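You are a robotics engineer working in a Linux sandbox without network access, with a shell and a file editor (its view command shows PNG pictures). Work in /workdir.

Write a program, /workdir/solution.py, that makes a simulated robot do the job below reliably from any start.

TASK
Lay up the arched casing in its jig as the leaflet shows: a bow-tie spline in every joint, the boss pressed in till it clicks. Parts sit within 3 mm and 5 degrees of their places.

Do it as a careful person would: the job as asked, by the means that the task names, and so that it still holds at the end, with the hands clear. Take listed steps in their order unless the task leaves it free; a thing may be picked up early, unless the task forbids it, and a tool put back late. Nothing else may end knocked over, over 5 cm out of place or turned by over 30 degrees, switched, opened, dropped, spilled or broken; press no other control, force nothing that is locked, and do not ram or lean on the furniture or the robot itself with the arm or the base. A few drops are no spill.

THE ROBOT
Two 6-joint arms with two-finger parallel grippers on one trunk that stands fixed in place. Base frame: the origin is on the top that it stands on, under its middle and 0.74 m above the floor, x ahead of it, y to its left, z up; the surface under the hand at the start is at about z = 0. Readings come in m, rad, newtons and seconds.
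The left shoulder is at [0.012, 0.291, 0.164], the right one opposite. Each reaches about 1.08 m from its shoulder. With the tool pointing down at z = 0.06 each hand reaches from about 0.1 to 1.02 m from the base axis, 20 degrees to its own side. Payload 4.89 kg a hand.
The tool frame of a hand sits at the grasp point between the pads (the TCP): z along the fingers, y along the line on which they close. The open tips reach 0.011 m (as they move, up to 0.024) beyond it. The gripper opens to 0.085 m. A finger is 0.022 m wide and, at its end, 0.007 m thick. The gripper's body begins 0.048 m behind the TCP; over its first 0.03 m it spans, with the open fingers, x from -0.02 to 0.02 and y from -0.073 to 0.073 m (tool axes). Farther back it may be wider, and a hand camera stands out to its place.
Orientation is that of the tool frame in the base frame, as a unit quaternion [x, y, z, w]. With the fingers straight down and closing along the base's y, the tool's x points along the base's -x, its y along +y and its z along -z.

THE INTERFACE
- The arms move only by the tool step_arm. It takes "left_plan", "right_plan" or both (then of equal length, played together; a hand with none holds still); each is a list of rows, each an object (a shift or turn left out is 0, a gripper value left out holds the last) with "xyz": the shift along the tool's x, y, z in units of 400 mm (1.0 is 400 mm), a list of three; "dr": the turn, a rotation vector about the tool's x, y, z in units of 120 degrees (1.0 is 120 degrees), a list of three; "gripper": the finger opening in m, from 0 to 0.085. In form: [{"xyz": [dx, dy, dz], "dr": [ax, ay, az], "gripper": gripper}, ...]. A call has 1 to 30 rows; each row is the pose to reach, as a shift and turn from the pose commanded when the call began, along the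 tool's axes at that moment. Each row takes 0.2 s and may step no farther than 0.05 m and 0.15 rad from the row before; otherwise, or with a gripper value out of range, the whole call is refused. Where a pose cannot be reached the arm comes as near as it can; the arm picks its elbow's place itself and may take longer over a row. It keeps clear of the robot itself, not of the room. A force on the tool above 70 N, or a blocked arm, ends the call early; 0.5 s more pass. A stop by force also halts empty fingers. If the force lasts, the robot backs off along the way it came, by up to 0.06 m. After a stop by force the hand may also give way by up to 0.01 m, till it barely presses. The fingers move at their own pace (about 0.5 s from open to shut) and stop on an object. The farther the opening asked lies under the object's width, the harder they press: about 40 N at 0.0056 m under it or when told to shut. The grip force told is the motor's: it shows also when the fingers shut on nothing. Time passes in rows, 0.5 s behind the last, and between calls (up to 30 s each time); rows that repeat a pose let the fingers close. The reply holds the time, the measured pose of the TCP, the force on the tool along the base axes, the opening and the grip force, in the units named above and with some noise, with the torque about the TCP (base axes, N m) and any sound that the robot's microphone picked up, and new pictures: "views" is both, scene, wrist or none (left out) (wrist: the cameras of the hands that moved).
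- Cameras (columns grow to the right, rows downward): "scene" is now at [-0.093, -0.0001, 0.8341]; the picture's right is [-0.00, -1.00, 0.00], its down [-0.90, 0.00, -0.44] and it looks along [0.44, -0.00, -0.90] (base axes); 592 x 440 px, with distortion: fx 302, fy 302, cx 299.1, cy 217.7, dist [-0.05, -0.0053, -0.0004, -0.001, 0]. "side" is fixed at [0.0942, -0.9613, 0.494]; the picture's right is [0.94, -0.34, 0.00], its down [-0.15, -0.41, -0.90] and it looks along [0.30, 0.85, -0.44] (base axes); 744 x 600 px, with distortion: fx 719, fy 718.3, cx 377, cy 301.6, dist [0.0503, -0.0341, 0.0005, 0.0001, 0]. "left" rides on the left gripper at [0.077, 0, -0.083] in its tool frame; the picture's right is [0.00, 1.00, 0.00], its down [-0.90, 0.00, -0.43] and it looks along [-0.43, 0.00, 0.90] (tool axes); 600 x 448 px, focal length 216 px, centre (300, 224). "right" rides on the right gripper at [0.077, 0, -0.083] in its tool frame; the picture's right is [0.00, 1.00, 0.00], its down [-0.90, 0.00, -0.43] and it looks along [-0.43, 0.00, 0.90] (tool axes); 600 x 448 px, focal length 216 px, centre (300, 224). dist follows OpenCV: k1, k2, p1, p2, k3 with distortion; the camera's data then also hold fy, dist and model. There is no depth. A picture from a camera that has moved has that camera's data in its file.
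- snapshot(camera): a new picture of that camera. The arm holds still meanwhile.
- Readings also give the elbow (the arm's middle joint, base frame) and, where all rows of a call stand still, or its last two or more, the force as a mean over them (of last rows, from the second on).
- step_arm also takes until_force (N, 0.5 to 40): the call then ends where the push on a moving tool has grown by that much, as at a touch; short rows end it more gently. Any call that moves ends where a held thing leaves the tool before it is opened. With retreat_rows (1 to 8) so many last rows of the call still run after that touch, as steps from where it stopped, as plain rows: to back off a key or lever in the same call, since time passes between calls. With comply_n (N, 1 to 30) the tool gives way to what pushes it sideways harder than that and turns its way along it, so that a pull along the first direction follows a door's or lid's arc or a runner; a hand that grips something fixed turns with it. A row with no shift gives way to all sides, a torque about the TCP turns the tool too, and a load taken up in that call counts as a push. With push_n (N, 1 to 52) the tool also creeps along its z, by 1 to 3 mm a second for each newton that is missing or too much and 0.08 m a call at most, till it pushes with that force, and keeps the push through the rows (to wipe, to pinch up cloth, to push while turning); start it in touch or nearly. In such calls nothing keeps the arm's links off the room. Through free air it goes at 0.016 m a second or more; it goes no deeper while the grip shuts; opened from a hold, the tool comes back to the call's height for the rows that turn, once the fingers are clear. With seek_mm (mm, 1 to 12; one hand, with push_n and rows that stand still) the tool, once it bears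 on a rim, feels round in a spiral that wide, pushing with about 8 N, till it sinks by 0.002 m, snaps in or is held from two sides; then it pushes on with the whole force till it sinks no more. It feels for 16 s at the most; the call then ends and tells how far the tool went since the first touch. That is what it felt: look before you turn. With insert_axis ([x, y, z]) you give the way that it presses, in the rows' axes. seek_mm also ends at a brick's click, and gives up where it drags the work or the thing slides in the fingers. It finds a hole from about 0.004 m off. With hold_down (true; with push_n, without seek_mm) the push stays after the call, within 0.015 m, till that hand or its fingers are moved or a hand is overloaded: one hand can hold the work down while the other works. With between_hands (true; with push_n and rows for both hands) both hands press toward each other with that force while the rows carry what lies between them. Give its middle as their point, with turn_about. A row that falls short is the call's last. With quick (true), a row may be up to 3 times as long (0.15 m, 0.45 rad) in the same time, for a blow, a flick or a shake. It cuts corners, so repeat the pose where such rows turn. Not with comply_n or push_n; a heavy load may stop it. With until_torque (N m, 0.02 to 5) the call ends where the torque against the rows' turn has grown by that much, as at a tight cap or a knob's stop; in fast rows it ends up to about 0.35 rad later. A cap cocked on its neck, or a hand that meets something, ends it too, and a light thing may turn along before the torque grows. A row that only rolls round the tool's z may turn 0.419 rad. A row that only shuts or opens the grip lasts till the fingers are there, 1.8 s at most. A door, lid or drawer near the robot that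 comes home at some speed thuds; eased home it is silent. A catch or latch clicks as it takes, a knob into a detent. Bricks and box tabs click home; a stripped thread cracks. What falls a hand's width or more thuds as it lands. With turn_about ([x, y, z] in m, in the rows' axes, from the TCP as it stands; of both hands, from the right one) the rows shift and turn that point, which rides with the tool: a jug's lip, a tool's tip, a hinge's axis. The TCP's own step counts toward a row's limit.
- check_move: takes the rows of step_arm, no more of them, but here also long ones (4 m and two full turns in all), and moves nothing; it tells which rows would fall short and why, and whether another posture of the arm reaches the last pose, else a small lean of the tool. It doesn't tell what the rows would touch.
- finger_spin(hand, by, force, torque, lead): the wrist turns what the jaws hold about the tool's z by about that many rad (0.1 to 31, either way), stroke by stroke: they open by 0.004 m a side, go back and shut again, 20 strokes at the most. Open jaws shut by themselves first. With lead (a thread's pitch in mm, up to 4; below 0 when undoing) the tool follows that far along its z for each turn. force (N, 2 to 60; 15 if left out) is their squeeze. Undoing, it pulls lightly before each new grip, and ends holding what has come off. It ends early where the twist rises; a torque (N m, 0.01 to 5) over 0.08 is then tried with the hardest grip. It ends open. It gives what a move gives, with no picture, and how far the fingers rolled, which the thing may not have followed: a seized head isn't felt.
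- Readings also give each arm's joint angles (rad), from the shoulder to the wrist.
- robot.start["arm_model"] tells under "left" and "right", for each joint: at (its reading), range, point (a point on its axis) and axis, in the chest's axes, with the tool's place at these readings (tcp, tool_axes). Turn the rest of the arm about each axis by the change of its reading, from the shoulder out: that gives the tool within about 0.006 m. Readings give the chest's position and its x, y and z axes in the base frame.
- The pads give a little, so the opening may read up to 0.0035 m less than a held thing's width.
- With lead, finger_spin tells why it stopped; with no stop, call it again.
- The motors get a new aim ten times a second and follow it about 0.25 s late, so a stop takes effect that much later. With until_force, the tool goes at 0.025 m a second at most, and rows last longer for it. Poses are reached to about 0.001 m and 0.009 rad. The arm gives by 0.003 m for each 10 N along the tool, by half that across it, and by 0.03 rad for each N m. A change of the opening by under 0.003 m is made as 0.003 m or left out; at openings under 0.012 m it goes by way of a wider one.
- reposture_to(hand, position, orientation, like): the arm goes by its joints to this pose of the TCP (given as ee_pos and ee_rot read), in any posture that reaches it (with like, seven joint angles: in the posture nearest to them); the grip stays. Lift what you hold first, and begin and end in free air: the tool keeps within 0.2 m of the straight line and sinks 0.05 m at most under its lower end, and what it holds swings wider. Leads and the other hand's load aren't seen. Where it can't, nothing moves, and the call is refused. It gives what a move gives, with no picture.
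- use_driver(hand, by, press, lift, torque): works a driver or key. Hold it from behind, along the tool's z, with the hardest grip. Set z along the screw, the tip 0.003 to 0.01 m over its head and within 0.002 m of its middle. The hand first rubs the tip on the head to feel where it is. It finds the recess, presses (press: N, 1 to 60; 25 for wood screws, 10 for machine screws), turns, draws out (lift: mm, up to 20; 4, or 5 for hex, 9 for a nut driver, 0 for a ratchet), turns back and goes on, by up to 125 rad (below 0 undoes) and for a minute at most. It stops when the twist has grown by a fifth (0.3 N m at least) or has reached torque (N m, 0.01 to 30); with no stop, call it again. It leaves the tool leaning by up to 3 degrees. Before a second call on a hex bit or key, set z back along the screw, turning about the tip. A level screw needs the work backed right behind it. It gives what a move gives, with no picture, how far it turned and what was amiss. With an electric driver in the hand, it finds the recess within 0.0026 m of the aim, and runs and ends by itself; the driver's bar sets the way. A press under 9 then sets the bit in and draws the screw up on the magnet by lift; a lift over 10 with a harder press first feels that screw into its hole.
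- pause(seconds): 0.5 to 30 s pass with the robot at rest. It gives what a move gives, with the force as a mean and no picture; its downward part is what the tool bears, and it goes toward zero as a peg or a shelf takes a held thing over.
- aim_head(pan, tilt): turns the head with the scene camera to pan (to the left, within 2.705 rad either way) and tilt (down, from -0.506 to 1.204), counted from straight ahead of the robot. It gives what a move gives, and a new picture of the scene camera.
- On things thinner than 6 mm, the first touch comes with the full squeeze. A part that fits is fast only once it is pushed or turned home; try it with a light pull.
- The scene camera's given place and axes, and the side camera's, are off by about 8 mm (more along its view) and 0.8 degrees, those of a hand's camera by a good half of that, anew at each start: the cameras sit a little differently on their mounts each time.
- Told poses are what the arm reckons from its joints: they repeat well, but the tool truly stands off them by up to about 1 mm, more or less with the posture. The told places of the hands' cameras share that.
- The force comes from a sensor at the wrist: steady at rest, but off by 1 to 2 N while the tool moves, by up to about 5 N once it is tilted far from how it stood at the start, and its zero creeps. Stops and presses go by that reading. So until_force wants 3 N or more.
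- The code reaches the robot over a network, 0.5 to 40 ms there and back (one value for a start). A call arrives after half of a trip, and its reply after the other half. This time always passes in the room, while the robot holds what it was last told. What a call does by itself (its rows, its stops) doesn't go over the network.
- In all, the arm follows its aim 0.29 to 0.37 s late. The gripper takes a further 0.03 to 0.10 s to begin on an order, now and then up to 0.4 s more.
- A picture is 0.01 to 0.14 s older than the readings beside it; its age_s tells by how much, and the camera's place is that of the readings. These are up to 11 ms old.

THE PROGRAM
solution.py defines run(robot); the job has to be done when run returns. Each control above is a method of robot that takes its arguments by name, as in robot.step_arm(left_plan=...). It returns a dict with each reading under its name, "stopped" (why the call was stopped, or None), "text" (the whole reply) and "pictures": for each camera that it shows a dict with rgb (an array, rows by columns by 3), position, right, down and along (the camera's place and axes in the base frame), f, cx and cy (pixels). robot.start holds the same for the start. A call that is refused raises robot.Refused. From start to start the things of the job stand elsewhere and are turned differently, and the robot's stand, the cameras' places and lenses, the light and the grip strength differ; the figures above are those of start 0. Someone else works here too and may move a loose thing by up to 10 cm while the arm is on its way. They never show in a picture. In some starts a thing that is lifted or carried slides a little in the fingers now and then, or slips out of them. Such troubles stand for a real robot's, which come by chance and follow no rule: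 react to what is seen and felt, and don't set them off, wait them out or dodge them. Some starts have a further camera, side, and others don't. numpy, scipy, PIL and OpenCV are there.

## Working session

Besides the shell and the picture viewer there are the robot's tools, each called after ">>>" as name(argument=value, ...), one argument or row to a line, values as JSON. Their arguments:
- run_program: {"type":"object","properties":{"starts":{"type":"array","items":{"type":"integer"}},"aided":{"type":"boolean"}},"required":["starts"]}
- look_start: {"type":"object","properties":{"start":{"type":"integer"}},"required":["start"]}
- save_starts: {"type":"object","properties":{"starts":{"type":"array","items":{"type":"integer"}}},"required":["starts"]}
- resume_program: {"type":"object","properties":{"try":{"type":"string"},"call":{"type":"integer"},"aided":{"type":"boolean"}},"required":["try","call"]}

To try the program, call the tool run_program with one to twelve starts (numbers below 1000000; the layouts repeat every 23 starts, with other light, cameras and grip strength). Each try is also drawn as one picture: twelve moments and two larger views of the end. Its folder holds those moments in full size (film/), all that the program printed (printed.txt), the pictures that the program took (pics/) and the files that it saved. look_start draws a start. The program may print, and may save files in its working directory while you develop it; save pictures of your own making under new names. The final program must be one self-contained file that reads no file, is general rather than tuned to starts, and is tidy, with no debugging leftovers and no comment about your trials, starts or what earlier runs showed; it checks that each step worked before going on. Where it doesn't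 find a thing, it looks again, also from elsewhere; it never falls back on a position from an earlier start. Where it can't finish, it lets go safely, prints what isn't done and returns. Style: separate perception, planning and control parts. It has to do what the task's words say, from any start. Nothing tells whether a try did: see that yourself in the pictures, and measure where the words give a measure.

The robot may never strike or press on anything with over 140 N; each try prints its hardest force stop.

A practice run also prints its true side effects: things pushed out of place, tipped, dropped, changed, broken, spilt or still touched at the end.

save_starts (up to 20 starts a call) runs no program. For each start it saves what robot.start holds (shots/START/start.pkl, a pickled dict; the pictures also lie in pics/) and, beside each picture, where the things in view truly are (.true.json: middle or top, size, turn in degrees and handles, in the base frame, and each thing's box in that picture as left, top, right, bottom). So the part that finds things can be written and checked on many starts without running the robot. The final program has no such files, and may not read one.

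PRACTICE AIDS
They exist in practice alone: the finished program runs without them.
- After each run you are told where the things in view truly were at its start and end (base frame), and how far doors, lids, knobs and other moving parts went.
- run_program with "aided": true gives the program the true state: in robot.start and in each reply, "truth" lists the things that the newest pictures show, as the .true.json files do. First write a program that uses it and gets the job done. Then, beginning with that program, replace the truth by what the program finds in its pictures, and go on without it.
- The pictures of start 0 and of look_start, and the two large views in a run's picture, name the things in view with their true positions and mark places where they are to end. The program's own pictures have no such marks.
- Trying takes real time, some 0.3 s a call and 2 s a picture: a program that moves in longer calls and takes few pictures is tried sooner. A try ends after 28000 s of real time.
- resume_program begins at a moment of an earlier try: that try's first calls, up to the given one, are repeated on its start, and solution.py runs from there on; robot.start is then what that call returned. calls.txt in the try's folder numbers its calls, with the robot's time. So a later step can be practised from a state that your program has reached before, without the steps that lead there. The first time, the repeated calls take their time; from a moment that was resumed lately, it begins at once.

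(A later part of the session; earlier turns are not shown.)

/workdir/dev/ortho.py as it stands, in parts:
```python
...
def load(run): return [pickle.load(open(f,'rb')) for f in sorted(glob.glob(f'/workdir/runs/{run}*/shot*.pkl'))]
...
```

```bash
cd /workdir; cat dev/fitjig.py; cat dev/fitparts.py; cat dev/probefit.py; cat dev/truth.py; cat dev/ortho.py
```

```text
from geo import *
import sys
S=load('005'); C=[Cam(s) for s in S if s['tag'].startswith('jig') and not (s['cam']=='right' and False)]
D=dict(W=.21,v0=-.066,v1=.222,ri=.1275,ro=.1805,ia=.1235,ib=.1845,it=.0005,iv=-.0485,kt=.205,kw=.033,kn=.029,kf=.126,ch=.001,zf=.018)
names=list(D)
def model(d):
    a=np.arccos(d['kn']/d['ro']); b=np.arcsin(d['kf']/d['ri'])
    half=np.vstack([arc(d['ri'],b,0,16),[[d['ia'],d['it']],[d['ia'],d['iv']],[d['ib'],d['iv']],[d['ib'],d['it']]],arc(d['ro'],0,a,16),[[d['kw'],d['kt']]]])
    rec=np.vstack([half,mirror(half)]); pl=np.array([[-d['W'],d['v0']],[d['W'],d['v0']],[d['W'],d['v1']],[-d['W'],d['v1']]])
    return np.vstack([rim(pl,.024),rim(pl,0),rim(offset(rec,d['ch']),.024),rim(rec,.024-d['ch']),rim(rec,d['zf'])]),[(pl,.024)]+[(offset(rec,d['ch']*(1-k/4)),.024-d['ch']*(k+1)/4) for k in range(4)]+[(rec,d['zf'])]
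def unpack(x):
    d=dict(zip(names,x[24:24+len(names)]/1000)); m={'right':np.r_[x[:6]/1000,x[18]/1000,x[19:21]],'left':np.r_[x[6:12]/1000,x[21]/1000,x[22:24]]}
    return m,{'right':x[12:15]/1000,'left':x[15:18]/1000},d,x[24+len(names):].reshape(-1,3)/1000
x=np.r_[[4.5,2.6,2.2,3,-1.5,1.5,1.15,-3.3,-6.4,2.3,-2.4,-5],[256.1,-30.1,-1570]*2,np.zeros(6),np.array(list(D.values()))*1000,np.zeros(3*len(C))]
x[19:21]=x[22:24]=-.5; x0=x.copy(); pri=np.r_[np.full(12,.1),np.full(6,.001),[300,300,300]*2,np.full(len(names)-1,.1),300,np.full(3*len(C),20)]
for it,(L,sig) in enumerate([(4,2),(3,1.2),(3,1.2),(3,1),(3,1),(3,1),(3,1)]):
    m,po,d,dt=unpack(x); E,pr=model(d); hm=hmap(pr,4000)
    for c,t in zip(C,dt): c.set(m[c.h],t)
    M=[match(c,E,po[c.h],hm,L,sig,gap=1.6) for c in C]
    if it==5: pri[24+len(names):]=3
    def f(x):
        m,po,d,dt=unpack(x); E,_=model(d); out=[]
        for c,mm,t in zip(C,M,dt): c.set(m[c.h],t); out.append(resid(c,E,po[c.h],mm))
        return np.concatenate(out)
    for k in range(1):
        r=f(x); J=np.stack([(f(x+np.eye(len(x))[i]*.01)-r)/.01 for i in range(len(x))],1); dx=np.zeros(len(x))
        for _ in range(10):
            w=1/(1+((r+J@dx)/(sig/4))**2); A=J.T@(J*w[:,None])+np.diag(pri**2); dx=-np.linalg.solve(A,J.T@(w*r)+pri**2*(x-x0))
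        x+=dx
    r=f(x)
print(len(r),np.median(abs(r)).round(3),x[:24])
print({k:round(float(v)*1000,2) for k,v in unpack(x)[2].items()}); print(unpack(x)[3].std(0)*1000)
pickle.dump(unpack(x),open('jigfit.pkl','wb'))
m,po,d,dt=unpack(x); E,_=model(d)
cv2.imwrite('../view/a.png',draw(C[9],E,po['right'],M[9],2))
from geo import *
import sys
mount=pickle.load(open('jigfit.pkl','rb'))[0]
def pocket(c,a,d):
    """dovetail at mouth centre c, pointing inward along angle a; points in order right mouth, right end, left end, left mouth"""
    u=np.array([np.cos(a),np.sin(a)]); n=np.array([u[1],-u[0]])
    return np.array([c+n*d['m'],c+n*d['e']+u*d['l'],c-n*d['e']+u*d['l'],c-n*d['m']])
def imp(d):
    pk=pocket(np.array([0,d['b']]),-np.pi/2,d); out=np.array([[-d['a'],-d['b']],[d['a'],-d['b']],[d['a'],d['b']],[-d['a'],d['b']]])
    top=np.vstack([out[:3],pk[::-1],out[3:]])
    return np.vstack([rim(top,d['h']),rim(offset(out,-d['cb']),d['cb']),rim(pk,d['zf']),posts(out,.001,d['h']-.001),posts(pk,d['zf'],d['h']-.001)]),[(out,d['h']),(pk,d['zf'])]
def key(d):
    t=d['th']*10; side=lambda v:np.array([v*np.tan(t)-d['g'],v]); ctr=np.array([0,.1656])
    pk=pocket(side(d['rm']*np.cos(t)),np.pi-t,d)
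    h=np.array([side(d['v0']),side(d['v1'])]); out=np.vstack([h,mirror(h)])-ctr
    h=np.array([side(d['vh']),side(d['v1'])]); head=np.vstack([h,mirror(h)])-ctr
    h=np.vstack([side(d['v0']),pk[::-1],side(d['vh'])]); low=np.vstack([mirror(h),h])-ctr
    hole=arc(d['hr']/np.cos(np.pi/8),np.pi/8,2*np.pi+np.pi/8,8)[:-1]+[0,d['hv']]-ctr
    pks=[pk-ctr,mirror(pk)-ctr]
    return np.vstack([rim(low,d['h'],False),rim(head,d['H']-d['c']),rim(offset(head,-d['c']),d['H']),rim(hole,d['H']),rim(out,d['cb'])]+[rim(p,d['zf']) for p in pks]+[posts(out[[0,3]],.001,d['h']-.001),posts(out[1:3],.001,d['H']-.001)]),[(out,d['h']),(head,d['H']-d['c']),(offset(head,-d['c']),d['H']),(hole,.02)]+[(p,d['zf']) for p in pks]
def seg(d):
    t=d['th']*10; ctr=np.array([0,.150]); a=np.pi/2-t; e=np.array([np.cos(a),np.sin(a)])
    pk=pocket(e*d['rm'],a+np.pi/2,d); o=arc(d['ro'],a,np.pi-a,8); i=arc(d['ri'],np.pi-a,a,8)
    out=np.vstack([o,i])-ctr; pks=[pk-ctr,mirror(pk)-ctr]
    l=np.vstack([e*d['ri'],pk[::-1],e*d['ro']])
    return np.vstack([rim(o-ctr,d['ho'],False),rim(i-ctr,d['hi'],False),rim(l-ctr,d['h'],False),rim(mirror(l)-ctr,d['h'],False),rim(out,d['cb'])]+[rim(p,d['zf']) for p in pks]+[posts(out[[0,8,9,17]],.001,d['h']-.001)]),[(out,d['h'])]+[(p,d['zf']) for p in pks]
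def spl(d):
    h=np.array([[d['e'],-d['l']],[d['w'],0],[d['e'],d['l']]]); out=np.vstack([h,mirror(h)])
    return np.vstack([rim(out,d['h']),rim(out,d['cb']),posts(out,.001,d['h']-.001)]),[(out,d['h'])]
def boss(d):
    o=arc(d['r'],0,2*np.pi,12)[:-1]
    return np.vstack([rim(o,d['h']),rim(o,d['b'])]),[(o,d['h'])]
def fit(shots,model,D,pose,name):
    C=[Cam(s) for s in shots]; names=list(D)
    def unpack(x): return x[:3]/1000,dict(zip(names,x[3:3+len(names)]/1000)),x[3+len(names):].reshape(-1,3)/1000
    x=np.r_[np.array(pose)*1000,list(D.values()),np.zeros(3*len(C))]; x0=x.copy(); pri=np.r_[[.001]*3,[.7]*len(names),np.full(3*len(C),6)]
    for it,(L,sig) in enumerate([(6,3),(5,2),(4,2),(3,1.2),(3,1.2),(3,1.2),(3,1.2)]):
        po,d,dt=unpack(x); E,pr=model(d); hm=hmap(pr)
        for c,t in zip(C,dt): c.set(mount[c.h],t)
        M=[match(c,E,po,hm,L,sig) for c in C]
        def f(x):
            po,d,dt=unpack(x); E,_=model(d); out=[]
            for c,mm,t in zip(C,M,dt):
                c.set(mount[c.h],t)
                if mm is not None: out.append(resid(c,E,po,mm))
            return np.concatenate(out)
        r=f(x); J=np.stack([(f(x+np.eye(len(x))[i]*.01)-r)/.01 for i in range(len(x))],1); dx=np.zeros(len(x))
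        for _ in range(10):
            w=1/(1+((r+J@dx)/(sig/3))**2); A=J.T@(J*w[:,None])+np.diag(pri**2); dx=-np.linalg.solve(A,J.T@(w*r)+pri**2*(x-x0))
        x+=dx
    r=f(x); po,d,dt=unpack(x); print(name,len(r),np.median(abs(r)).round(3),po[:2]*1000,np.degrees(po[2]).round(2),{k:round(float(v)*1000,2) for k,v in d.items()})
    E,_=model(d); ims=[]
    for c,mm in list(zip(C,M))[:4]:
        if mm is None: continue
        im=draw(c,E,po,mm,3); q=(mm[2].max(0)+mm[2].min(0))/2*3; ims.append(cv2.getRectSubPix(im,(470,470),tuple(q)))
    return np.hstack(ims+[ims[0]*0]*(4-len(ims)))
S5=load('005'); S6=load('006'); T=lambda S,t:[s for s in S if s['tag']==t]
a=fit(T(S6,'imp'),imp,dict(a=30,b=24,h=20,m=7,e=11,l=18.5,zf=6,cb=.5),[.351,-.441,np.radians(156)],'imp')
b=fit(T(S5,'key')[:5],key,dict(th=15.7,g=0.2,v0=126.4,v1=205,vh=172,rm=154,h=20,H=30,c=1.2,m=7,e=11,l=18.5,zf=6,hr=7,hv=189,cb=.5),[.394,-.335,np.radians(-139)],'key')
c=fit(T(S5,'seg'),seg,dict(th=35.2,ri=128,ro=180,rm=154,h=20,hi=21,ho=21,m=7,e=11,l=18.5,zf=6,cb=.5),[.345,.271,np.radians(92)],'seg')
d=fit(T(S6,'spl')+T(S6,'boss')[2:]+T(S5,'key')[1:2],spl,dict(e=10,w=6,l=18,h=24,cb=.5),[.505,-.394,np.radians(148)],'spl')
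e=fit(T(S6,'boss'),boss,dict(r=13.5,h=18.5,b=8),[.404,-.53,0],'boss')
cv2.imwrite('../view/a.png',np.vstack([b,c]))
from lib1 import *
import re
from scipy.optimize import least_squares
np.set_printoptions(precision=1,suppress=True,linewidth=200)
def segd(a,b,c,d):
    t=np.linspace(0,1,21)[None,:,None]; P=a[:,None]+(b-a)[:,None]*t; e=(d-c)[:,None]; s=np.clip(((P-c[:,None])*e).sum(2)/((e*e).sum(2)+1e-12),0,1)[...,None]
    return np.linalg.norm(P-c[:,None]-s*e,axis=2).min(1)
P=pickle.load(open('../runs/006_start0/probe.pkl','rb')); Q=[];G=[]
for pa,pb,R,g,t in P:
    m=re.search(r'\(row (\d+): (.*?); short by ([\d.]+) m and ([\d.]+) rad',t)
    if int(m[1])!=8 or 'body' not in m[2]: continue
    Q.append(ik('right',pb+(pa-pb)/np.linalg.norm(pa-pb)*float(m[3]),R)); G.append(0.085)
Q=np.array(Q);G=np.array(G); N=len(Q); F=[fk('right',q) for q in Q]; p=np.array([f[0] for f in F]); R=np.array([f[1] for f in F])
q1,q2,q4,q5,q6,q7=Q.T[:,:,None]; z=q1*0
er=np.hstack([np.cos(q1),np.sin(q1),z]); el=np.hstack([-np.sin(q1),np.cos(q1),z]); ez=np.array([0,0,1.])
phi=q2+q4-q5; w=np.cos(phi)*er-np.sin(phi)*ez; u=np.sin(q2)*er+np.cos(q2)*ez; f=np.sin(q2+q4)*er+np.cos(q2+q4)*ez
S=BASE+.138*el; E=S+L1*u-.131*el; W1=E+L2*f; W2=W1+.127*el; W3=W2+.1*w; C=lambda *v:np.tile(v,(N,1)).astype(float)
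T=lambda x,y,z:p+R[:,:,0]*x+R[:,:,1]*(G*0+y)[:,None]+R[:,:,2]*(G*0+z)[:,None]
D=dict(cx=75,cz=-95,cy=12,cr=10,kg=500,ky=12,kz=-58,kr=20,fg=500,fy=4,fz=0,fr=9,fz2=-30,footr=50,footz=50,mr=10,mz=30,mastr=-20,mx=-120,bodyr=40,shr=60,m0=0)
def dist(x):
    d=dict(zip(D,x/1000)); ky=d['kg']*G+d['ky']; fy=d['fg']*G+d['fy']
    c=dict(base=(C(.06,-.42,.064),C(.06,-.42,.184),.06),foot=(C(.06,-.42,0),C(.06,-.42,d['footz']),d['footr']),sh=(S-.1*el,S+.02*el,d['shr']),up=(S,S+.4*u,.05),fore=(E+.01*f,E+.39*f,.038),
      w1=(W1-.02*el,W1+.12*el,.04),w2=(W2-.01*w,W2+.11*w,.04),w3=(W3-.02*R[:,:,2],W3+.06*R[:,:,2],.04),body=(T(0,0,-.15),T(0,0,-.095),d['bodyr']),cam=(T(d['cx'],-d['cy'],d['cz']),T(d['cx'],d['cy'],d['cz']),d['cr']),
      kn=(T(0,-ky,d['kz']),T(0,ky,d['kz']),d['kr']),f1=(T(0,fy,d['fz2']),T(0,fy,d['fz']),d['fr']),f2=(T(0,-fy,d['fz2']),T(0,-fy,d['fz']),d['fr']),
      mfoot=(C(0,0,0),C(0,0,d['mz']),d['mr']),mast=(C(d['m0'],0,.05),C(d['mx'],0,.8),d['mastr']))
    return np.array([segd(*c[a][:2],*c[b][:2])-c[a][2]-c[b][2] for a,b in pairs])*1000-40
pairs=[(a,b) for a in ('w1','w2','w3','body','cam','kn','f1','f2') for b in ('base','foot','sh','up','mfoot','mast')]+[(a,'fore') for a in ('cam','kn')]
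x0=np.array(list(D.values()),float)
r=least_squares(lambda x:np.r_[dist(x).min(0),(x-x0)*np.array([1 if k in('kg','fg','shr','bodyr') else .1 for k in D])],x0,loss='soft_l1',f_scale=2,diff_step=None,x_scale=10)
print(); print(dict(zip(D,r.x.round(1).tolist()))); ds=dist(r.x); i=ds.argmin(0)
for k in np.unique(i): print(pairs[k],(i==k).sum(),np.percentile(ds.min(0)[i==k],[0,10,50,90,100]))

res=ds.min(0)
for k in np.argsort(-abs(res))[:14]:
    print(pairs[i[k]],res[k].round(1),'r',np.hypot(*(p[k]-BASE)[:2]).round(3),(p[k]*1000).round(),'tilt',np.degrees(np.arccos(-R[k,2,2])).round(),np.degrees(Q[k]).round())
import json,glob,pickle,numpy as np
def things(s):
    out=[]
    for f in sorted(glob.glob(f'/workdir/shots/{s}/pics/*.true.json')):
        for t in json.load(open(f))['things']:
            if not any(o['name']==t['name'] and np.allclose(o['centre'],t['centre'],atol=0.003) for o in out): out.append(t)
    return out
def start(s): return pickle.load(open(f'/workdir/shots/{s}/start.pkl','rb'))
import numpy as np,cv2,pickle,glob
def load(run): return [pickle.load(open(f,'rb')) for f in sorted(glob.glob(f'/workdir/runs/{run}*/shot*.pkl'))]
def proj(s,P):
    d=P-s['position']; z=d@s['along']; return np.stack([s['cx']+s['f']*(d@s['right'])/z,s['cy']+s['f']*(d@s['down'])/z],-1)
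def ortho(s,c,yaw,z,w,h,k,grid=0.01):
    u,v=np.meshgrid((np.arange(int(w*k))-w*k/2)/k,(h*k/2-np.arange(int(h*k)))/k); a=np.radians(yaw)
    P=np.stack([c[0]+u*np.cos(a)-v*np.sin(a),c[1]+u*np.sin(a)+v*np.cos(a),u*0+z],-1)
    m=proj(s,P).astype(np.float32)
    im=cv2.remap(s['rgb'][:,:,::-1].copy(),m[...,0],m[...,1],cv2.INTER_CUBIC)
    return im
if __name__=='__main__':
    S=load('005'); S6=load('006')
    a=ortho(S[41],[0.33,-0.04],-90,0.024,0.46,0.34,2000)
    b=np.vstack([np.hstack([ortho(S[18],[0.394,-0.335],-139,0.02,0.085,0.085,4000),ortho(S6[0],[0.351,-0.441],156,0.02,0.085,0.085,4000)]),ortho(S[61],[0.345,0.271],92,0.02,0.17,0.085,4000)])
    cv2.imwrite('../view/a.png',np.hstack([a,b]))
```

View /workdir/start0/pics/000_scene.png

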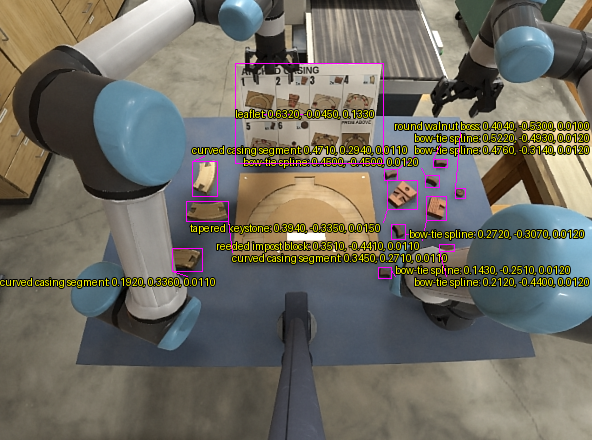

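```bash
cd /workdir; ls runs/005_start0/pics | head -100 | tr '\n' ' '; echo; ls runs/006_start0/pics | tr '\n' ' '; echo; ls runs/007_start0/pics | tr '\n' ' '; echo; cat start0/pics/000_scene.json; echo; ls shots/3/pics; cat shots/3/pics/000_scene.true.json | head -c 2500; cat solution.py | tail -40
```

```text
000_left.json 000_left.png 000_right.json 000_right.png 000_scene.json 000_scene.png 000_side.json 000_side.png 005_right.json 005_right.png 007_right.json 007_right.png 009_right.json 009_right.png 012_right.json 012_right.png 014_right.json 014_right.png 016_right.json 016_right.png 019_right.json 019_right.png 021_right.json 021_right.png 024_right.json 024_right.png 026_right.json 026_right.png 028_right.json 028_right.png 031_right.json 031_right.png 033_right.json 033_right.png 035_right.json 035_right.png 038_right.json 038_right.png 040_right.json 040_right.png 043_right.json 043_right.png 045_right.json 045_right.png 049_right.json 049_right.png 051_right.json 051_right.png 055_right.json 055_right.png 057_right.json 057_right.png 061_right.json 061_right.png 065_right.json 065_right.png 069_right.json 069_right.png 072_right.json 072_right.png 075_right.json 075_right.png 078_right.json 078_right.png 080_right.json 080_right.png 084_right.json 084_right.png 087_right.json 087_right.png 090_right.json 090_right.png 093_right.json 093_right.png 096_right.json 096_right.png 099_right.json 099_right.png 103_right.json 103_right.png 105_right.json 105_right.png 109_right.json 109_right.png 111_right.json 111_right.png 122_right.json 122_right.png 126_right.json 126_right.png 170_left.json 170_left.png 172_left.json 172_left.png 175_left.json 175_left.png 177_left.json 177_left.png 179_left.json 179_left.png 
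000_left.json 000_left.png 000_right.json 000_right.png 000_scene.json 000_scene.png 000_side.json 000_side.png 007_right.json 007_right.png 011_right.json 011_right.png 014_right.json 014_right.png 017_right.json 017_right.png 020_right.json 020_right.png 023_right.json 023_right.png 027_right.json 027_right.png 029_right.json 029_right.png 033_right.json 033_right.png 035_right.json 035_right.png 039_right.json 039_right.png 042_right.json 042_right.png 045_right.json 045_right.png 048_right.json 048_right.png 051_right.json 051_right.png 058_right.json 058_right.png 063_right.json 063_right.png 068_right.json 068_right.png 073_right.json 073_right.png 078_right.json 078_right.png 082_right.json 082_right.png 
000_left.json 000_left.png 000_right.json 000_right.png 000_scene.json 000_scene.png 000_side.json 000_side.png 005_scene.json 005_scene.png 006_scene.json 006_scene.png 007_scene.json 007_scene.png 008_scene.json 008_scene.png 009_scene.json 009_scene.png 010_scene.json 010_scene.png 012_right.json 012_right.png 015_right.json 015_right.png 017_right.json 017_right.png 021_right.json 021_right.png 024_right.json 024_right.png 027_right.json 027_right.png 030_right.json 030_right.png 035_right.json 035_right.png 037_right.json 037_right.png 
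{"position": [-0.093, -0.0001, 0.8341], "right": [-0.0002, -1.0, 0.0], "down": [-0.8959, 0.0002, -0.4444], "along": [0.4444, -0.0001, -0.8959], "f": 302.0, "cx": 299.1, "cy": 217.7, "fy": 302.0, "dist": [-0.05, -0.0053, -0.0004, -0.001, 0], "model": "radial", "age_s": 0.05}
000_left.json
000_left.png
000_left.true.json
000_right.json
000_right.png
000_right.true.json
000_scene.json
000_scene.png
000_scene.true.json
000_side.json
000_side.png
000_side.true.json
{"time_s": 0.0, "things": [{"name": "tapered keystone", "centre": [0.223, -0.397, 0.015], "size": [0.065, 0.079, 0.03], "yaw": -180.0, "tilt": 0, "foot_top_z": [0.0, 0.03], "box": [445, 251, 479, 276]}, {"name": "reeded impost block", "centre": [0.41, -0.287, 0.011], "size": [0.06, 0.048, 0.022], "yaw": -70.0, "tilt": 0, "foot_top_z": [0.0, 0.022], "box": [403, 187, 431, 209]}, {"name": "reeded impost block", "centre": [0.55, -0.247, 0.011], "size": [0.06, 0.048, 0.022], "yaw": 107.0, "tilt": 0, "foot_top_z": [0.0, 0.022], "box": [390, 147, 416, 166]}, {"name": "curved casing segment", "centre": [0.256, 0.36, 0.011], "size": [0.124, 0.06, 0.022], "yaw": -5.0, "tilt": 0, "foot_top_z": [0.0, 0.022], "box": [169, 201, 202, 243]}, {"name": "curved casing segment", "centre": [0.207, 0.486, 0.011], "size": [0.124, 0.06, 0.022], "yaw": 71.0, "tilt": 0, "foot_top_z": [0.0, 0.022], "box": [117, 217, 157, 246]}, {"name": "curved casing segment", "centre": [0.392, 0.355, 0.011], "size": [0.124, 0.06, 0.022], "yaw": -90.0, "tilt": 0, "foot_top_z": [0.0, 0.022], "box": [180, 171, 221, 193]}, {"name": "curved casing segment", "centre": [0.539, 0.481, 0.011], "size": [0.124, 0.06, 0.022], "yaw": 133.0, "tilt": 0, "foot_top_z": [0.0, 0.022], "box": [154, 124, 193, 153]}, {"name": "bow-tie spline", "centre": [0.15, 0.052, 0.012], "size":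 [0.02, 0.036, 0.024], "yaw": -173.0, "tilt": 0, "foot_top_z": [0.0, 0.024], "box": [283, 267, 297, 276]}, {"name": "bow-tie spline", "centre": [0.072, -0.125, 0.012], "size": [0.02, 0.036, 0.024], "yaw": 138.0, "tilt": 0, "foot_top_z": [0.0, 0.024], "box": [349, 301, 365, 318]}, {"name": "bow-tie spline", "centre": [0.144, -0.202, 0.012], "size": [0.02, 0.036, 0.024], "yaw": 61.0, "tilt": 0, "foot_top_z": [0.0, 0.024], "box": [381, 275, 396, 293]}, {"name": "bow-tie spline", "centre": [0.22, -0.327, 0.012], "size": [0.02, 0.036, 0.024], "yaw": 93.0, "tilt": 0, "foot_top_z": [0.0, 0.024], "box": [429, 253, 442, 269]}, {"name": "bow-tie spline", "centre": [0.445, -0.41, 0.012], "size": [0.02, 0.036, 0.024], "yaw": -29.0, "tilt": 0, "foot_top_z": [0.0, 0.024], "box": [450, 184, 467, 198]}, {"name": "bow-tie spline", "centre": [0.349, -0.188, 0.012], "size": [0.02, 0.036, 0.024], "yaw": 27.0, "tilt": 0, "foot_top_z": [0.0, 0.024], "box": [375, 206, 391, 219]}, {"name": "round walnut boss", "centre": [0.31, -0.271, 0.01], "size": [0.027, 0.027, 0.02], "yaw": -114.0, "tilt": 0, "foot_top_z": [0.0, 0.02], "box": [408, 223, 419, 234]}, {"name": "l        pickle.dump(p,open(f'shot{s.n:03d}.pkl','wb')); s.n+=1
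        return r
    def look(s,h,target,dist,yaw,tilt,tag,off=25):
        R=down(yaw,tilt); a=np.radians(off)
        ray=R@np.array([-np.sin(a),0,np.cos(a)])
        p=np.array(target)-ray*dist-R@np.array([0.077,0,-0.083])
        if s.move(h,p,R,hold=2,quiet=True): s.snap(h,tag)
def run(robot):
    b=Bot(robot)
    b.move('left',[0.64,0.06,0.35],down(0))
    b.move('left',[0.45,0.55,0.35],down(0))
    b.move('right',[0.45,-0.45,0.3],down(0))
    for pan in (-2.4,-1.5,1.5,2.4):
        robot.aim_head(pan=pan,tilt=0.7)
    robot.aim_head(pan=0,tilt=1.1); b.snap('scene','scene')
    b.move('right',[0.3,-0.1,0.2],down(100)); b.snap('right','mast')
    b.move('right',[0.22,-0.03,0.1],down(170,-25)); b.snap('right','mast')
    b.move('right',[0.15,-0.12,0.1],down(130,-25)); b.snap('right','mast')
    b.move('right',[0.4,-0.2,0.15],down(0))
    t=[0.476,-0.314,0.015]
    for yaw in (19,-71,60):
        b.look('right',t,0.14,yaw,0,'spl',5)
        b.look('right',t,0.11,yaw,-35,'spl',20)
        b.move('right',b.cmd['right'][0]*[1,1,0]+[0,0,0.1],b.cmd['right'][1],quiet=True)
    log=[]
    p=np.array([0.35,-0.1,0.1]); R=down(0)
    b.move('right',p,R)
    def go(d,**kw):
        nonlocal p
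        p=p+np.array(d)/1000; r=b.move('right',p,R,quiet=True,**kw)
        log.append((d,p.copy(),R,{k:v for k,v in r.items() if k.startswith('right')}))
    for d in ([0,0,-.5],[0,0,.5],[.25,0,0],[-.25,0,0],[0,.25,0],[0,-.25,0]):
        for i in range(20): go(d)
    for i in range(6):
        go([0,0,20]); go([0,0,-20])
    for i in range(6):
        go([0,0,20]); go([0,0,-20],step=0.002)
    rng=np.random.default_rng(0)
    for i in range(30): go(list(rng.normal(0,8,3)))
    pickle.dump(log,open('log.pkl','wb'))
```

```bash
cd /workdir/dev; python -c "
from ortho import *
S5=load('005');S6=load('006');S7=load('007')
print([(i,s['tag'],s['cam'][0]) for i,s in enumerate(S5)])
print([(i,s['tag']) for i,s in enumerate(S6)])
print([(i,s['tag']) for i,s in enumerate(S7)])
L=[S5[0],S5[10],S5[18],S5[61],S6[0],S6[7]]
ims=[s['rgb'][:,:,::-1] for s in L]
cv2.imwrite('../view/a.png',np.vstack([np.hstack(ims[:3]),np.hstack(ims[3:])]))
"
```

```text
[(0, 'jig', 'r'), (1, 'jig', 'r'), (2, 'jig', 'r'), (3, 'jig', 'r'), (4, 'jig', 'r'), (5, 'jig', 'r'), (6, 'jig', 'r'), (7, 'jig', 'r'), (8, 'jig', 'r'), (9, 'jigclose', 'r'), (10, 'jigclose', 'r'), (11, 'jigclose', 'r'), (12, 'jigclose', 'r'), (13, 'jigclose', 'r'), (14, 'jigclose', 'r'), (15, 'jigclose', 'r'), (16, 'jigclose', 'r'), (17, 'jigclose', 'r'), (18, 'key', 'r'), (19, 'key', 'r'), (20, 'key', 'r'), (21, 'key', 'r'), (22, 'key', 'r'), (23, 'key', 'r'), (24, 'imp', 'r'), (25, 'imp', 'r'), (26, 'imp', 'r'), (27, 'imp', 'r'), (28, 'imp', 'r'), (29, 'imp', 'r'), (30, 'spl', 'r'), (31, 'spl', 'r'), (32, 'spl', 'r'), (33, 'spl', 'r'), (34, 'spl', 'r'), (35, 'boss', 'r'), (36, 'boss', 'r'), (37, 'boss', 'r'), (38, 'boss', 'r'), (39, 'fingers', 'r'), (40, 'fingers', 'r'), (41, 'jig', 'l'), (42, 'jig', 'l'), (43, 'jig', 'l'), (44,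 'jig', 'l'), (45, 'jig', 'l'), (46, 'jig', 'l'), (47, 'jig', 'l'), (48, 'jig', 'l'), (49, 'jig', 'l'), (50, 'jigclose', 'l'), (51, 'jigclose', 'l'), (52, 'jigclose', 'l'), (53, 'jigclose', 'l'), (54, 'jigclose', 'l'), (55, 'jigclose', 'l'), (56, 'jigclose', 'l'), (57, 'jigclose', 'l'), (58, 'jigclose', 'l'), (59, 'seg', 'l'), (60, 'seg', 'l'), (61, 'seg', 'l'), (62, 'seg', 'l'), (63, 'seg', 'l'), (64, 'seg', 'l'), (65, 'seg2', 'l'), (66, 'seg2', 'l'), (67, 'seg2', 'l')]
[(0, 'imp'), (1, 'imp'), (2, 'imp'), (3, 'imp'), (4, 'imp'), (5, 'imp'), (6, 'spl'), (7, 'spl'), (8, 'spl'), (9, 'spl'), (10, 'spl'), (11, 'boss'), (12, 'boss'), (13, 'boss'), (14, 'boss'), (15, 'fingers'), (16, 'fingers'), (17, 'fingers'), (18, 'fingers'), (19, 'fingers'), (20, 'fingers')]
[(0, 'scene'), (1, 'mast'), (2, 'mast'), (3, 'mast'), (4, 'spl'), (5, 'spl'), (6, 'spl'), (7, 'spl'), (8, 'spl'), (9, 'spl')]
```

View /workdir/view/a.png

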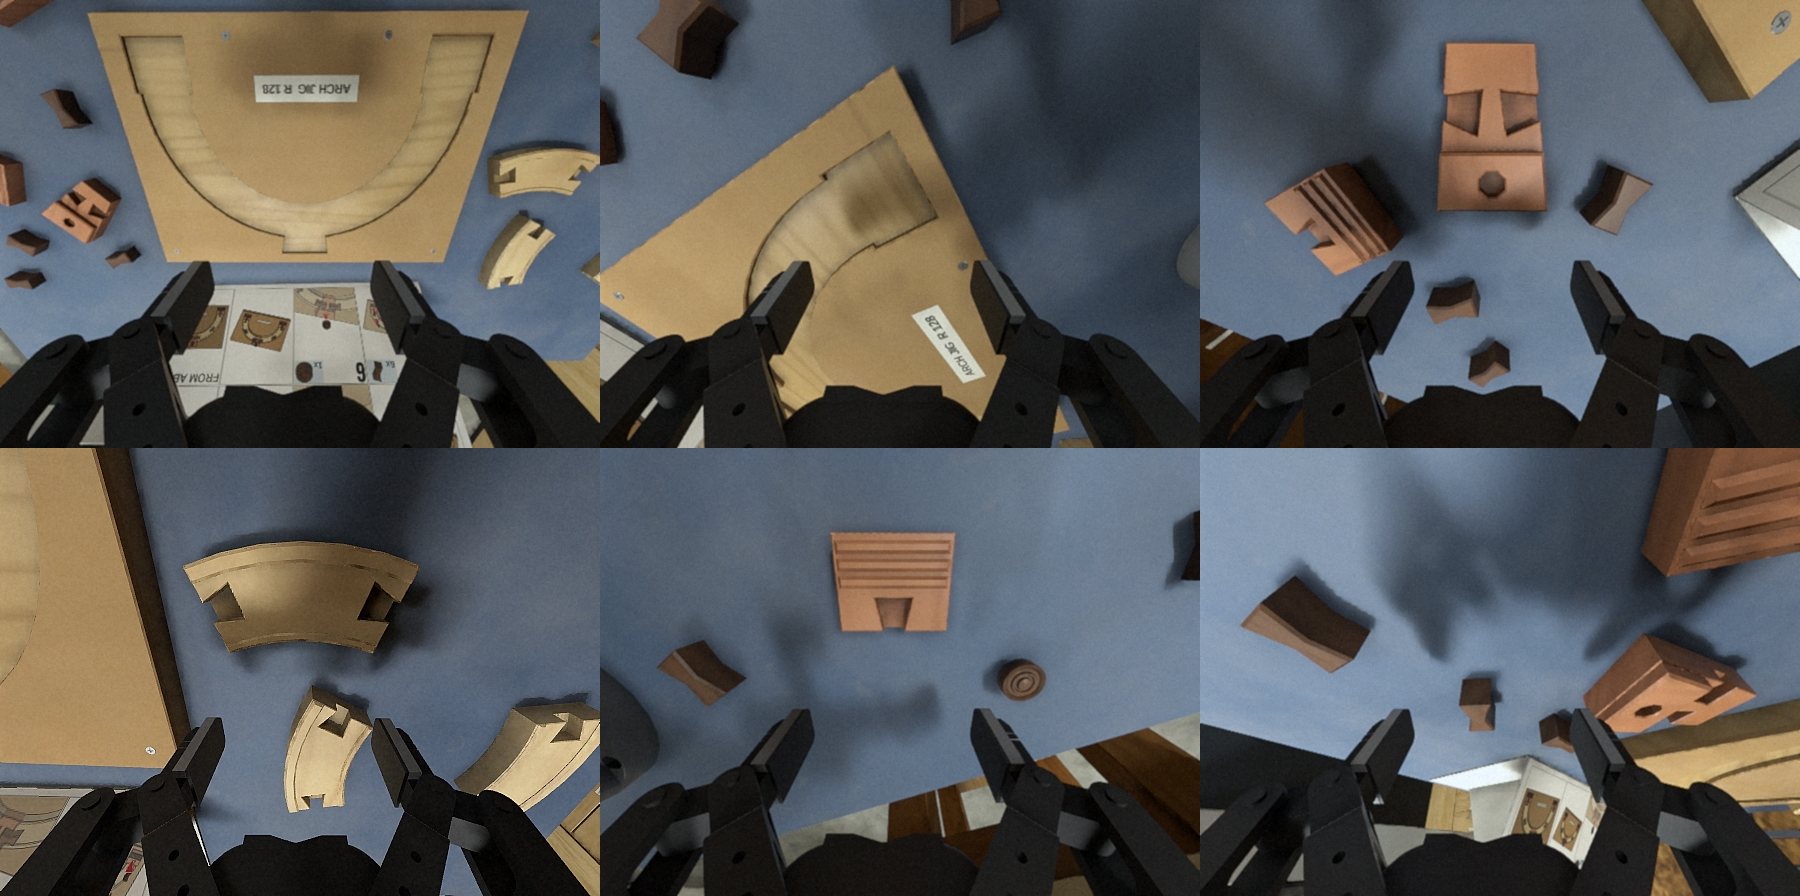

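```bash
cd /workdir/dev; python fitparts.py; cat near.py; python near.py | head -70; cat ov.py
```

```text
imp 856 0.232 [ 351.066 -441.232] 155.85 {'a': 29.88, 'b': 23.91, 'h': 22.28, 'm': 6.13, 'e': 10.55, 'l': 18.23, 'zf': 8.72, 'cb': 0.5}
key 1349 0.221 [ 393.932 -334.673] -139.43 {'th': 15.39, 'g': -0.51, 'v0': 126.12, 'v1': 205.71, 'vh': 172.43, 'rm': 153.75, 'h': 21.6, 'H': 30.41, 'c': 1.47, 'm': 5.94, 'e': 10.45, 'l': 18.37, 'zf': 10.14, 'hr': 6.92, 'hv': 188.51, 'cb': 0.69}
seg 1450 0.126 [345.535 271.27 ] 92.44 {'th': 35.38, 'ri': 128.58, 'ro': 180.93, 'rm': 154.74, 'h': 21.7, 'hi': 22.19, 'ho': 21.62, 'm': 5.89, 'e': 10.49, 'l': 18.44, 'zf': 12.15, 'cb': 0.99}
spl 379 0.18 [ 504.67  -393.648] 147.47 {'e': 9.81, 'w': 5.77, 'l': 18.1, 'h': 23.11, 'cb': 1.89}
boss 189 0.233 [ 404.325 -530.341] 0.4 {'r': 14.04, 'h': 19.64, 'b': 9.11}
from truth import *
L=[]
for s in range(23):
    for t in things(s):
        if t['name'][:3] in('lea','glu'): continue
        c=np.array(t['centre'][:2])
        for nm,b,lim in (('R',(0.06,-.42),.17),('L',(0.06,.42),.18),('M',(0,0),.14)):
            d=c-b; r=np.hypot(*d)
            if r<lim:
                az=np.degrees(np.arctan2(d[1],d[0])); L.append((nm,round(r,3),s,t['name'][:3],round(az),round((t['yaw']-az+90)%180-90),round(np.hypot(*(c-np.array(b)*[1,-1])),2)))
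for l in sorted(L): print(*l,end=' | ')
L 0.133 8 cur -73 57 0.71 | L 0.135 2 cur 13 81 0.88 | L 0.135 5 cur -15 -72 0.81 | L 0.139 9 cur -19 89 0.8 | L 0.141 11 cur -24 -63 0.79 | L 0.144 17 cur -68 -73 0.71 | L 0.153 13 cur -19 28 0.8 | L 0.153 16 cur -17 18 0.81 | L 0.153 21 cur -24 74 0.79 | L 0.156 0 cur -32 -61 0.77 | L 0.157 6 cur -16 79 0.81 | L 0.157 14 cur 0 0 0.85 | L 0.161 3 cur 24 47 0.92 | L 0.163 17 cur 17 -53 0.9 | L 0.165 22 cur -1 -88 0.85 | L 0.169 12 cur -32 -72 0.76 | L 0.177 1 cur -41 -33 0.74 | L 0.178 6 cur -76 71 0.67 | M 0.105 6 bow 5 -23 0.11 | M 0.109 9 bow -35 46 0.11 | M 0.113 22 bow 47 86 0.11 | M 0.12 7 bow -43 8 0.12 | M 0.123 14 tap -33 -79 0.12 | M 0.124 7 bow 32 -79 0.12 | M 0.125 16 bow 3 23 0.13 | M 0.132 1 cur 25 72 0.13 | M 0.132 11 bow -3 -64 0.13 | R 0.122 19 rou 121 64 0.74 | R 0.125 22 ree 104 -44 0.72 | R 0.126 11 rou 23 17 0.8 | R 0.131 4 bow -55 29 0.95 | R 0.132 21 bow -21 -39 0.9 | R 0.134 13 bow 29 47 0.78 | R 0.134 16 bow 65 88 0.72 | R 0.136 10 bow -5 29 0.86 | R 0.14 0 ree 43 68 0.75 | R 0.14 7 bow 101 16 0.7 | R 0.14 17 rou 91 -70 0.7 | R 0.141 8 bow 1 50 0.85 | R 0.144 19 bow -4 17 0.86 | R 0.146 5 ree 66 -39 0.71 | R 0.146 17 bow 2 -22 0.85 | R 0.148 18 rou -96 89 0.99 | R 0.153 0 bow -7 18 0.87 | R 0.153 1 bow -14 30 0.89 | R 0.154 10 ree 58 10 0.71 | R 0.157 11 bow -31 89 0.93 | R 0.16 9 bow 74 54 0.69 | R 0.161 5 ree -21 20 0.91 | R 0.161 6 bow 39 46 0.75 | R 0.161 14 ree 25 54 0.78 | R 0.162 21 bow -62 68 0.99 | R 0.163 4 bow 88 -55 0.68 | R 0.163 13 rou -62 57 0.99 | R 0.164 2 bow 56 -79 0.71 | R 0.165 3 tap 8 -8 0.83 | R 0.165 19 ree -51 -16 0.97 | R 0.166 1 tap 110 14 0.69 | R 0.17 9 ree 110 54 0.68 | from geo import *
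from truth import *
import itertools
mount=pickle.load(open('jigfit.pkl','rb'))[0]
def box(lo,hi): return np.array(list(itertools.product(*zip(lo,hi))),float)
def hull(im,c,P,col=(0,255,0),k=1):
    cv2.polylines(im,[np.round((cv2.convexHull(c.proj(P).astype(np.float32))+.5)*k*16).astype(np.int32)],True,col,1,cv2.LINE_AA,4)
def cyl(x,y,r,z0,z1): a=arc(r,0,6.28,16)+[x,y]; return np.vstack([np.c_[a,np.full(17,z)] for z in(z0,z1)])
S6=load('006'); S7=load('007'); ims=[]
for s in [s for s in S6 if s['tag']=='fingers'][0:5:3]:
    c=Cam(s); c.set(mount['right']); r=s['reading']; g=r['right_finger_gap']; R=Rot.from_quat(r['right_ee_rot']).as_matrix(); p=np.array(r['right_ee_pos'])
    tip=np.interp(g,[0,.02,.036,.05,.06,.075,.085],[.024,.0242,.0229,.0211,.019,.0148,.0108]); im=np.clip(c.rgb[:,:,::-1]*2.,0,255).astype(np.uint8)
    for sg in(1,-1):
        for lo,hi in (((-.011,g/2,tip-.038),(.011,g/2+.0075,tip)),((-.0135,g/2+.002,tip-.055),(.0135,g/2+.018,tip-.028)),((-.0195,.0,-.075),(.0195,g/2+.032,tip-.044))):
            hull(im,c,(box(lo,hi)*[1,sg,1])@R.T+p)
    ims.append(im[::-1,::-1])
for s in [s for s in S7 if s['tag']=='mast'][1:]:
    c=Cam(s); c.set(mount['right']); im=cv2.resize(np.clip(c.rgb[:,:,::-1]*1.5,0,255).astype(np.uint8),None,fx=3,fy=3)
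    hull(im,c,cyl(0,0,.045,0,.035),k=3); hull(im,c,box((-.07,-.025,.06),(.055,.025,.085)),k=3)
    q=c.proj(np.array([0,0,.05]))*3; ims.append(cv2.getRectSubPix(im,(600,448),tuple(q))[::-1,::-1])
s=start(0)['pictures']['side']; s.update(cam='side',tag=''); c=Cam(s); im=c.rgb[:,:,::-1].copy()
t=[t for t in things(0) if t['name']=='leaflet'][0]; R=rz(np.radians(t['yaw']))
hull(im,c,np.array([[a,y,z] for a in(-.21,.21) for y,z in((-.0965,0),(.0965,.265))])@R.T+t['centre']*np.array([1,1,0])); ims.append(im[20:468,144:744])
z=[]
for s in [s for s in S7 if s['tag']=='spl'][:6]:
    c=Cam(s); c.set(mount['right']); P=np.array([.492,-.386,.012]); q=c.proj(P); k=200/(.06*c.f/((P-c.t)@c.R[:,2]))
    z.append(cv2.warpAffine(np.clip(c.rgb[:,:,::-1]*1.7,0,255).astype(np.uint8),np.array([[-k,0,100+k*q[0]],[0,-k,112+k*q[1]]]),(200,224),flags=cv2.INTER_CUBIC))
z+=[z[0]*0]*(6-len(z)); ims.append(np.vstack([np.hstack(z[:3]),np.hstack(z[3:])]))
cv2.imwrite('../view/a.png',np.vstack([np.hstack(ims[:3]),np.hstack(ims[3:])]))
```

```bash
cd /workdir/dev; cat layouts.py; python layouts.py; ls ../view; python -c "
import cv2,numpy as np
ims=[cv2.imread(f'../shots/{s}/pics/000_scene.png') for s in range(12)]
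print([i.shape for i in ims])
ims=[cv2.resize(i,(480,360)) for i in ims]
cv2.imwrite('../view/b.png',np.vstack([np.hstack(ims[i:i+4]) for i in (0,4,8)]))
"
```

```text
from truth import *
import cv2
def draw(s,sc=330):
    im=np.full((int(1.05*sc),int(1.5*sc),3),255,np.uint8)
    P=lambda x,y:(int((0.75-y)*sc),int((0.85-x)*sc))
    for y in (0.42,-0.42): cv2.circle(im,P(0.06,y),int(0.095*sc),(120,120,120),1)
    cv2.circle(im,P(0,0),int(0.05*sc),(120,120,120),1)
    col={'tap':(0,0,255),'ree':(0,128,255),'cur':(0,180,180),'bow':(0,0,0),'rou':(255,0,255),'lea':(255,0,0),'glu':(0,255,0)}
    for t in things(s):
        a=np.radians(t['yaw']);R=np.array([[np.cos(a),-np.sin(a)],[np.sin(a),np.cos(a)]])
        pts=np.array([[-1,-1],[1,-1],[1,1],[-1,1]])*np.array(t['size'][:2])/2@R.T+t['centre'][:2]
        cv2.polylines(im,[np.array([P(*p) for p in pts])],True,col[t['name'][:3]],1)
        if t['tilt']!=0: print(s,t)
    cv2.putText(im,str(s),(5,20),0,0.7,(0,0,0),2)
    cv2.rectangle(im,(0,0),im.shape[1::-1],(0,0,0),1)
    return im
ims=[draw(s) for s in range(24)]
cv2.imwrite('../view/layouts.png',np.vstack([np.hstack(ims[i*4:i*4+4]) for i in range(6)]))
import collections
d=collections.defaultdict(list)
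for s in range(40):
    for t in things(s): d[t['name']].append(t['centre']+[t['yaw']])
for k,v in d.items(): print(k,np.min(v,0),np.max(v,0))
for s in (0,23,1,24):
    print(s,[(t['name'][:3],t['centre'][:2],t['yaw']) for t in things(s)])
tapered keystone [ 4.00e-03 -4.71e-01  1.50e-02 -1.80e+02] [ 6.04e-01 -6.80e-02  1.50e-02  1.74e+02]
reeded impost block [ 3.00e-03 -6.43e-01  1.10e-02 -1.79e+02] [ 6.52e-01 -2.04e-01  1.10e-02  1.74e+02]
curved casing segment [ 4.0e-02  5.5e-02  1.1e-02 -1.8e+02] [5.95e-01 6.06e-01 1.10e-02 1.77e+02]
bow-tie spline [-8.00e-03 -6.08e-01  1.20e-02 -1.80e+02] [6.24e-01 8.30e-02 1.20e-02 1.80e+02]
round walnut boss [-3.00e-03 -5.79e-01  1.00e-02 -1.75e+02] [ 5.36e-01 -2.00e-02  1.00e-02  1.75e+02]
leaflet [  0.58   -0.171   0.133 -94.   ] [  0.632   0.124   0.133 -84.   ]
glued panel [ 0.4  -0.98  0.07  0.  ] [ 0.4  -0.88  0.07  0.  ]
0 [('tap', [0.394, -0.335], -139.0), ('ree', [0.351, -0.441], 156.0), ('ree', [0.162, -0.324], 111.0), ('cur', [0.345, 0.271], 92.0), ('cur', [0.471, 0.465], -11.0), ('cur', [0.471, 0.294], 173.0), ('cur', [0.192, 0.336], -93.0), ('bow', [0.143, -0.251], 169.0), ('bow', [0.272, -0.307], -74.0), ('bow', [0.476, -0.314], -161.0), ('bow', [0.212, -0.44], -169.0), ('bow', [0.45, -0.45], 144.0), ('bow', [0.522, -0.493], 175.0), ('rou', [0.404, -0.53], 137.0), ('lea', [0.632, -0.045], -89.0)]
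23 [('tap', [0.394, -0.335], -139.0), ('ree', [0.351, -0.441], 156.0), ('ree', [0.162, -0.324], 111.0), ('cur', [0.345, 0.271], 92.0), ('cur', [0.471, 0.465], -11.0), ('cur', [0.471, 0.293], 173.0), ('cur', [0.192, 0.336], -93.0), ('bow', [0.143, -0.252], 169.0), ('bow', [0.272, -0.307], -74.0), ('bow', [0.476, -0.314], -161.0), ('bow', [0.212, -0.44], -169.0), ('bow', [0.45, -0.45], 144.0), ('bow', [0.522, -0.493], 175.0), ('rou', [0.404, -0.531], 137.0), ('lea', [0.632, -0.045], -89.0), ('glu', [0.4, -0.88], 0.0)]
1 [('tap', [0.004, -0.264], -56.0), ('ree', [0.376, -0.469], 126.0), ('ree', [0.507, -0.454], -120.0), ('cur', [0.12, 0.055], -83.0), ('cur', [0.194, 0.305], 106.0), ('cur', [0.245, 0.167], 5.0), ('cur', [0.39, 0.262], -58.0), ('bow', [0.209, -0.456], -164.0), ('bow', [0.264, -0.426], -174.0), ('bow', [0.268, -0.595], 85.0), ('bow', [0.12, -0.109], -160.0), ('bow', [0.485, -0.552], 26.0), ('bow', [0.529, -0.379], -29.0), ('rou', [0.191, -0.551], -152.0), ('lea', [0.628, -0.114], -92.0), ('glu', [0.4, -0.98], 0.0)]
24 [('tap', [0.004, -0.264], -56.0), ('ree', [0.376, -0.469], 126.0), ('ree', [0.507, -0.454], -120.0), ('cur', [0.12, 0.055], -83.0), ('cur', [0.194, 0.305], 106.0), ('cur', [0.245, 0.167], 5.0), ('cur', [0.39, 0.262], -58.0), ('bow', [0.209, -0.456], -164.0), ('bow', [0.264, -0.426], -174.0), ('bow', [0.268, -0.595], 85.0), ('bow', [0.12, -0.109], -160.0), ('bow', [0.485, -0.552], 26.0), ('bow', [0.529, -0.379], -29.0), ('rou', [0.191, -0.551], -152.0), ('glu', [0.4, -0.98], 0.0), ('lea', [0.628, -0.114], -92.0)]
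a.png
b.png
layouts.png
scenes.png
[(440, 592, 3), (440, 592, 3), (440, 592, 3), (440, 592, 3), (440, 592, 3), (440, 592, 3), (440, 592, 3), (440, 592, 3), (440, 592, 3), (440, 592, 3), (440, 592, 3), (440, 592, 3)]
```

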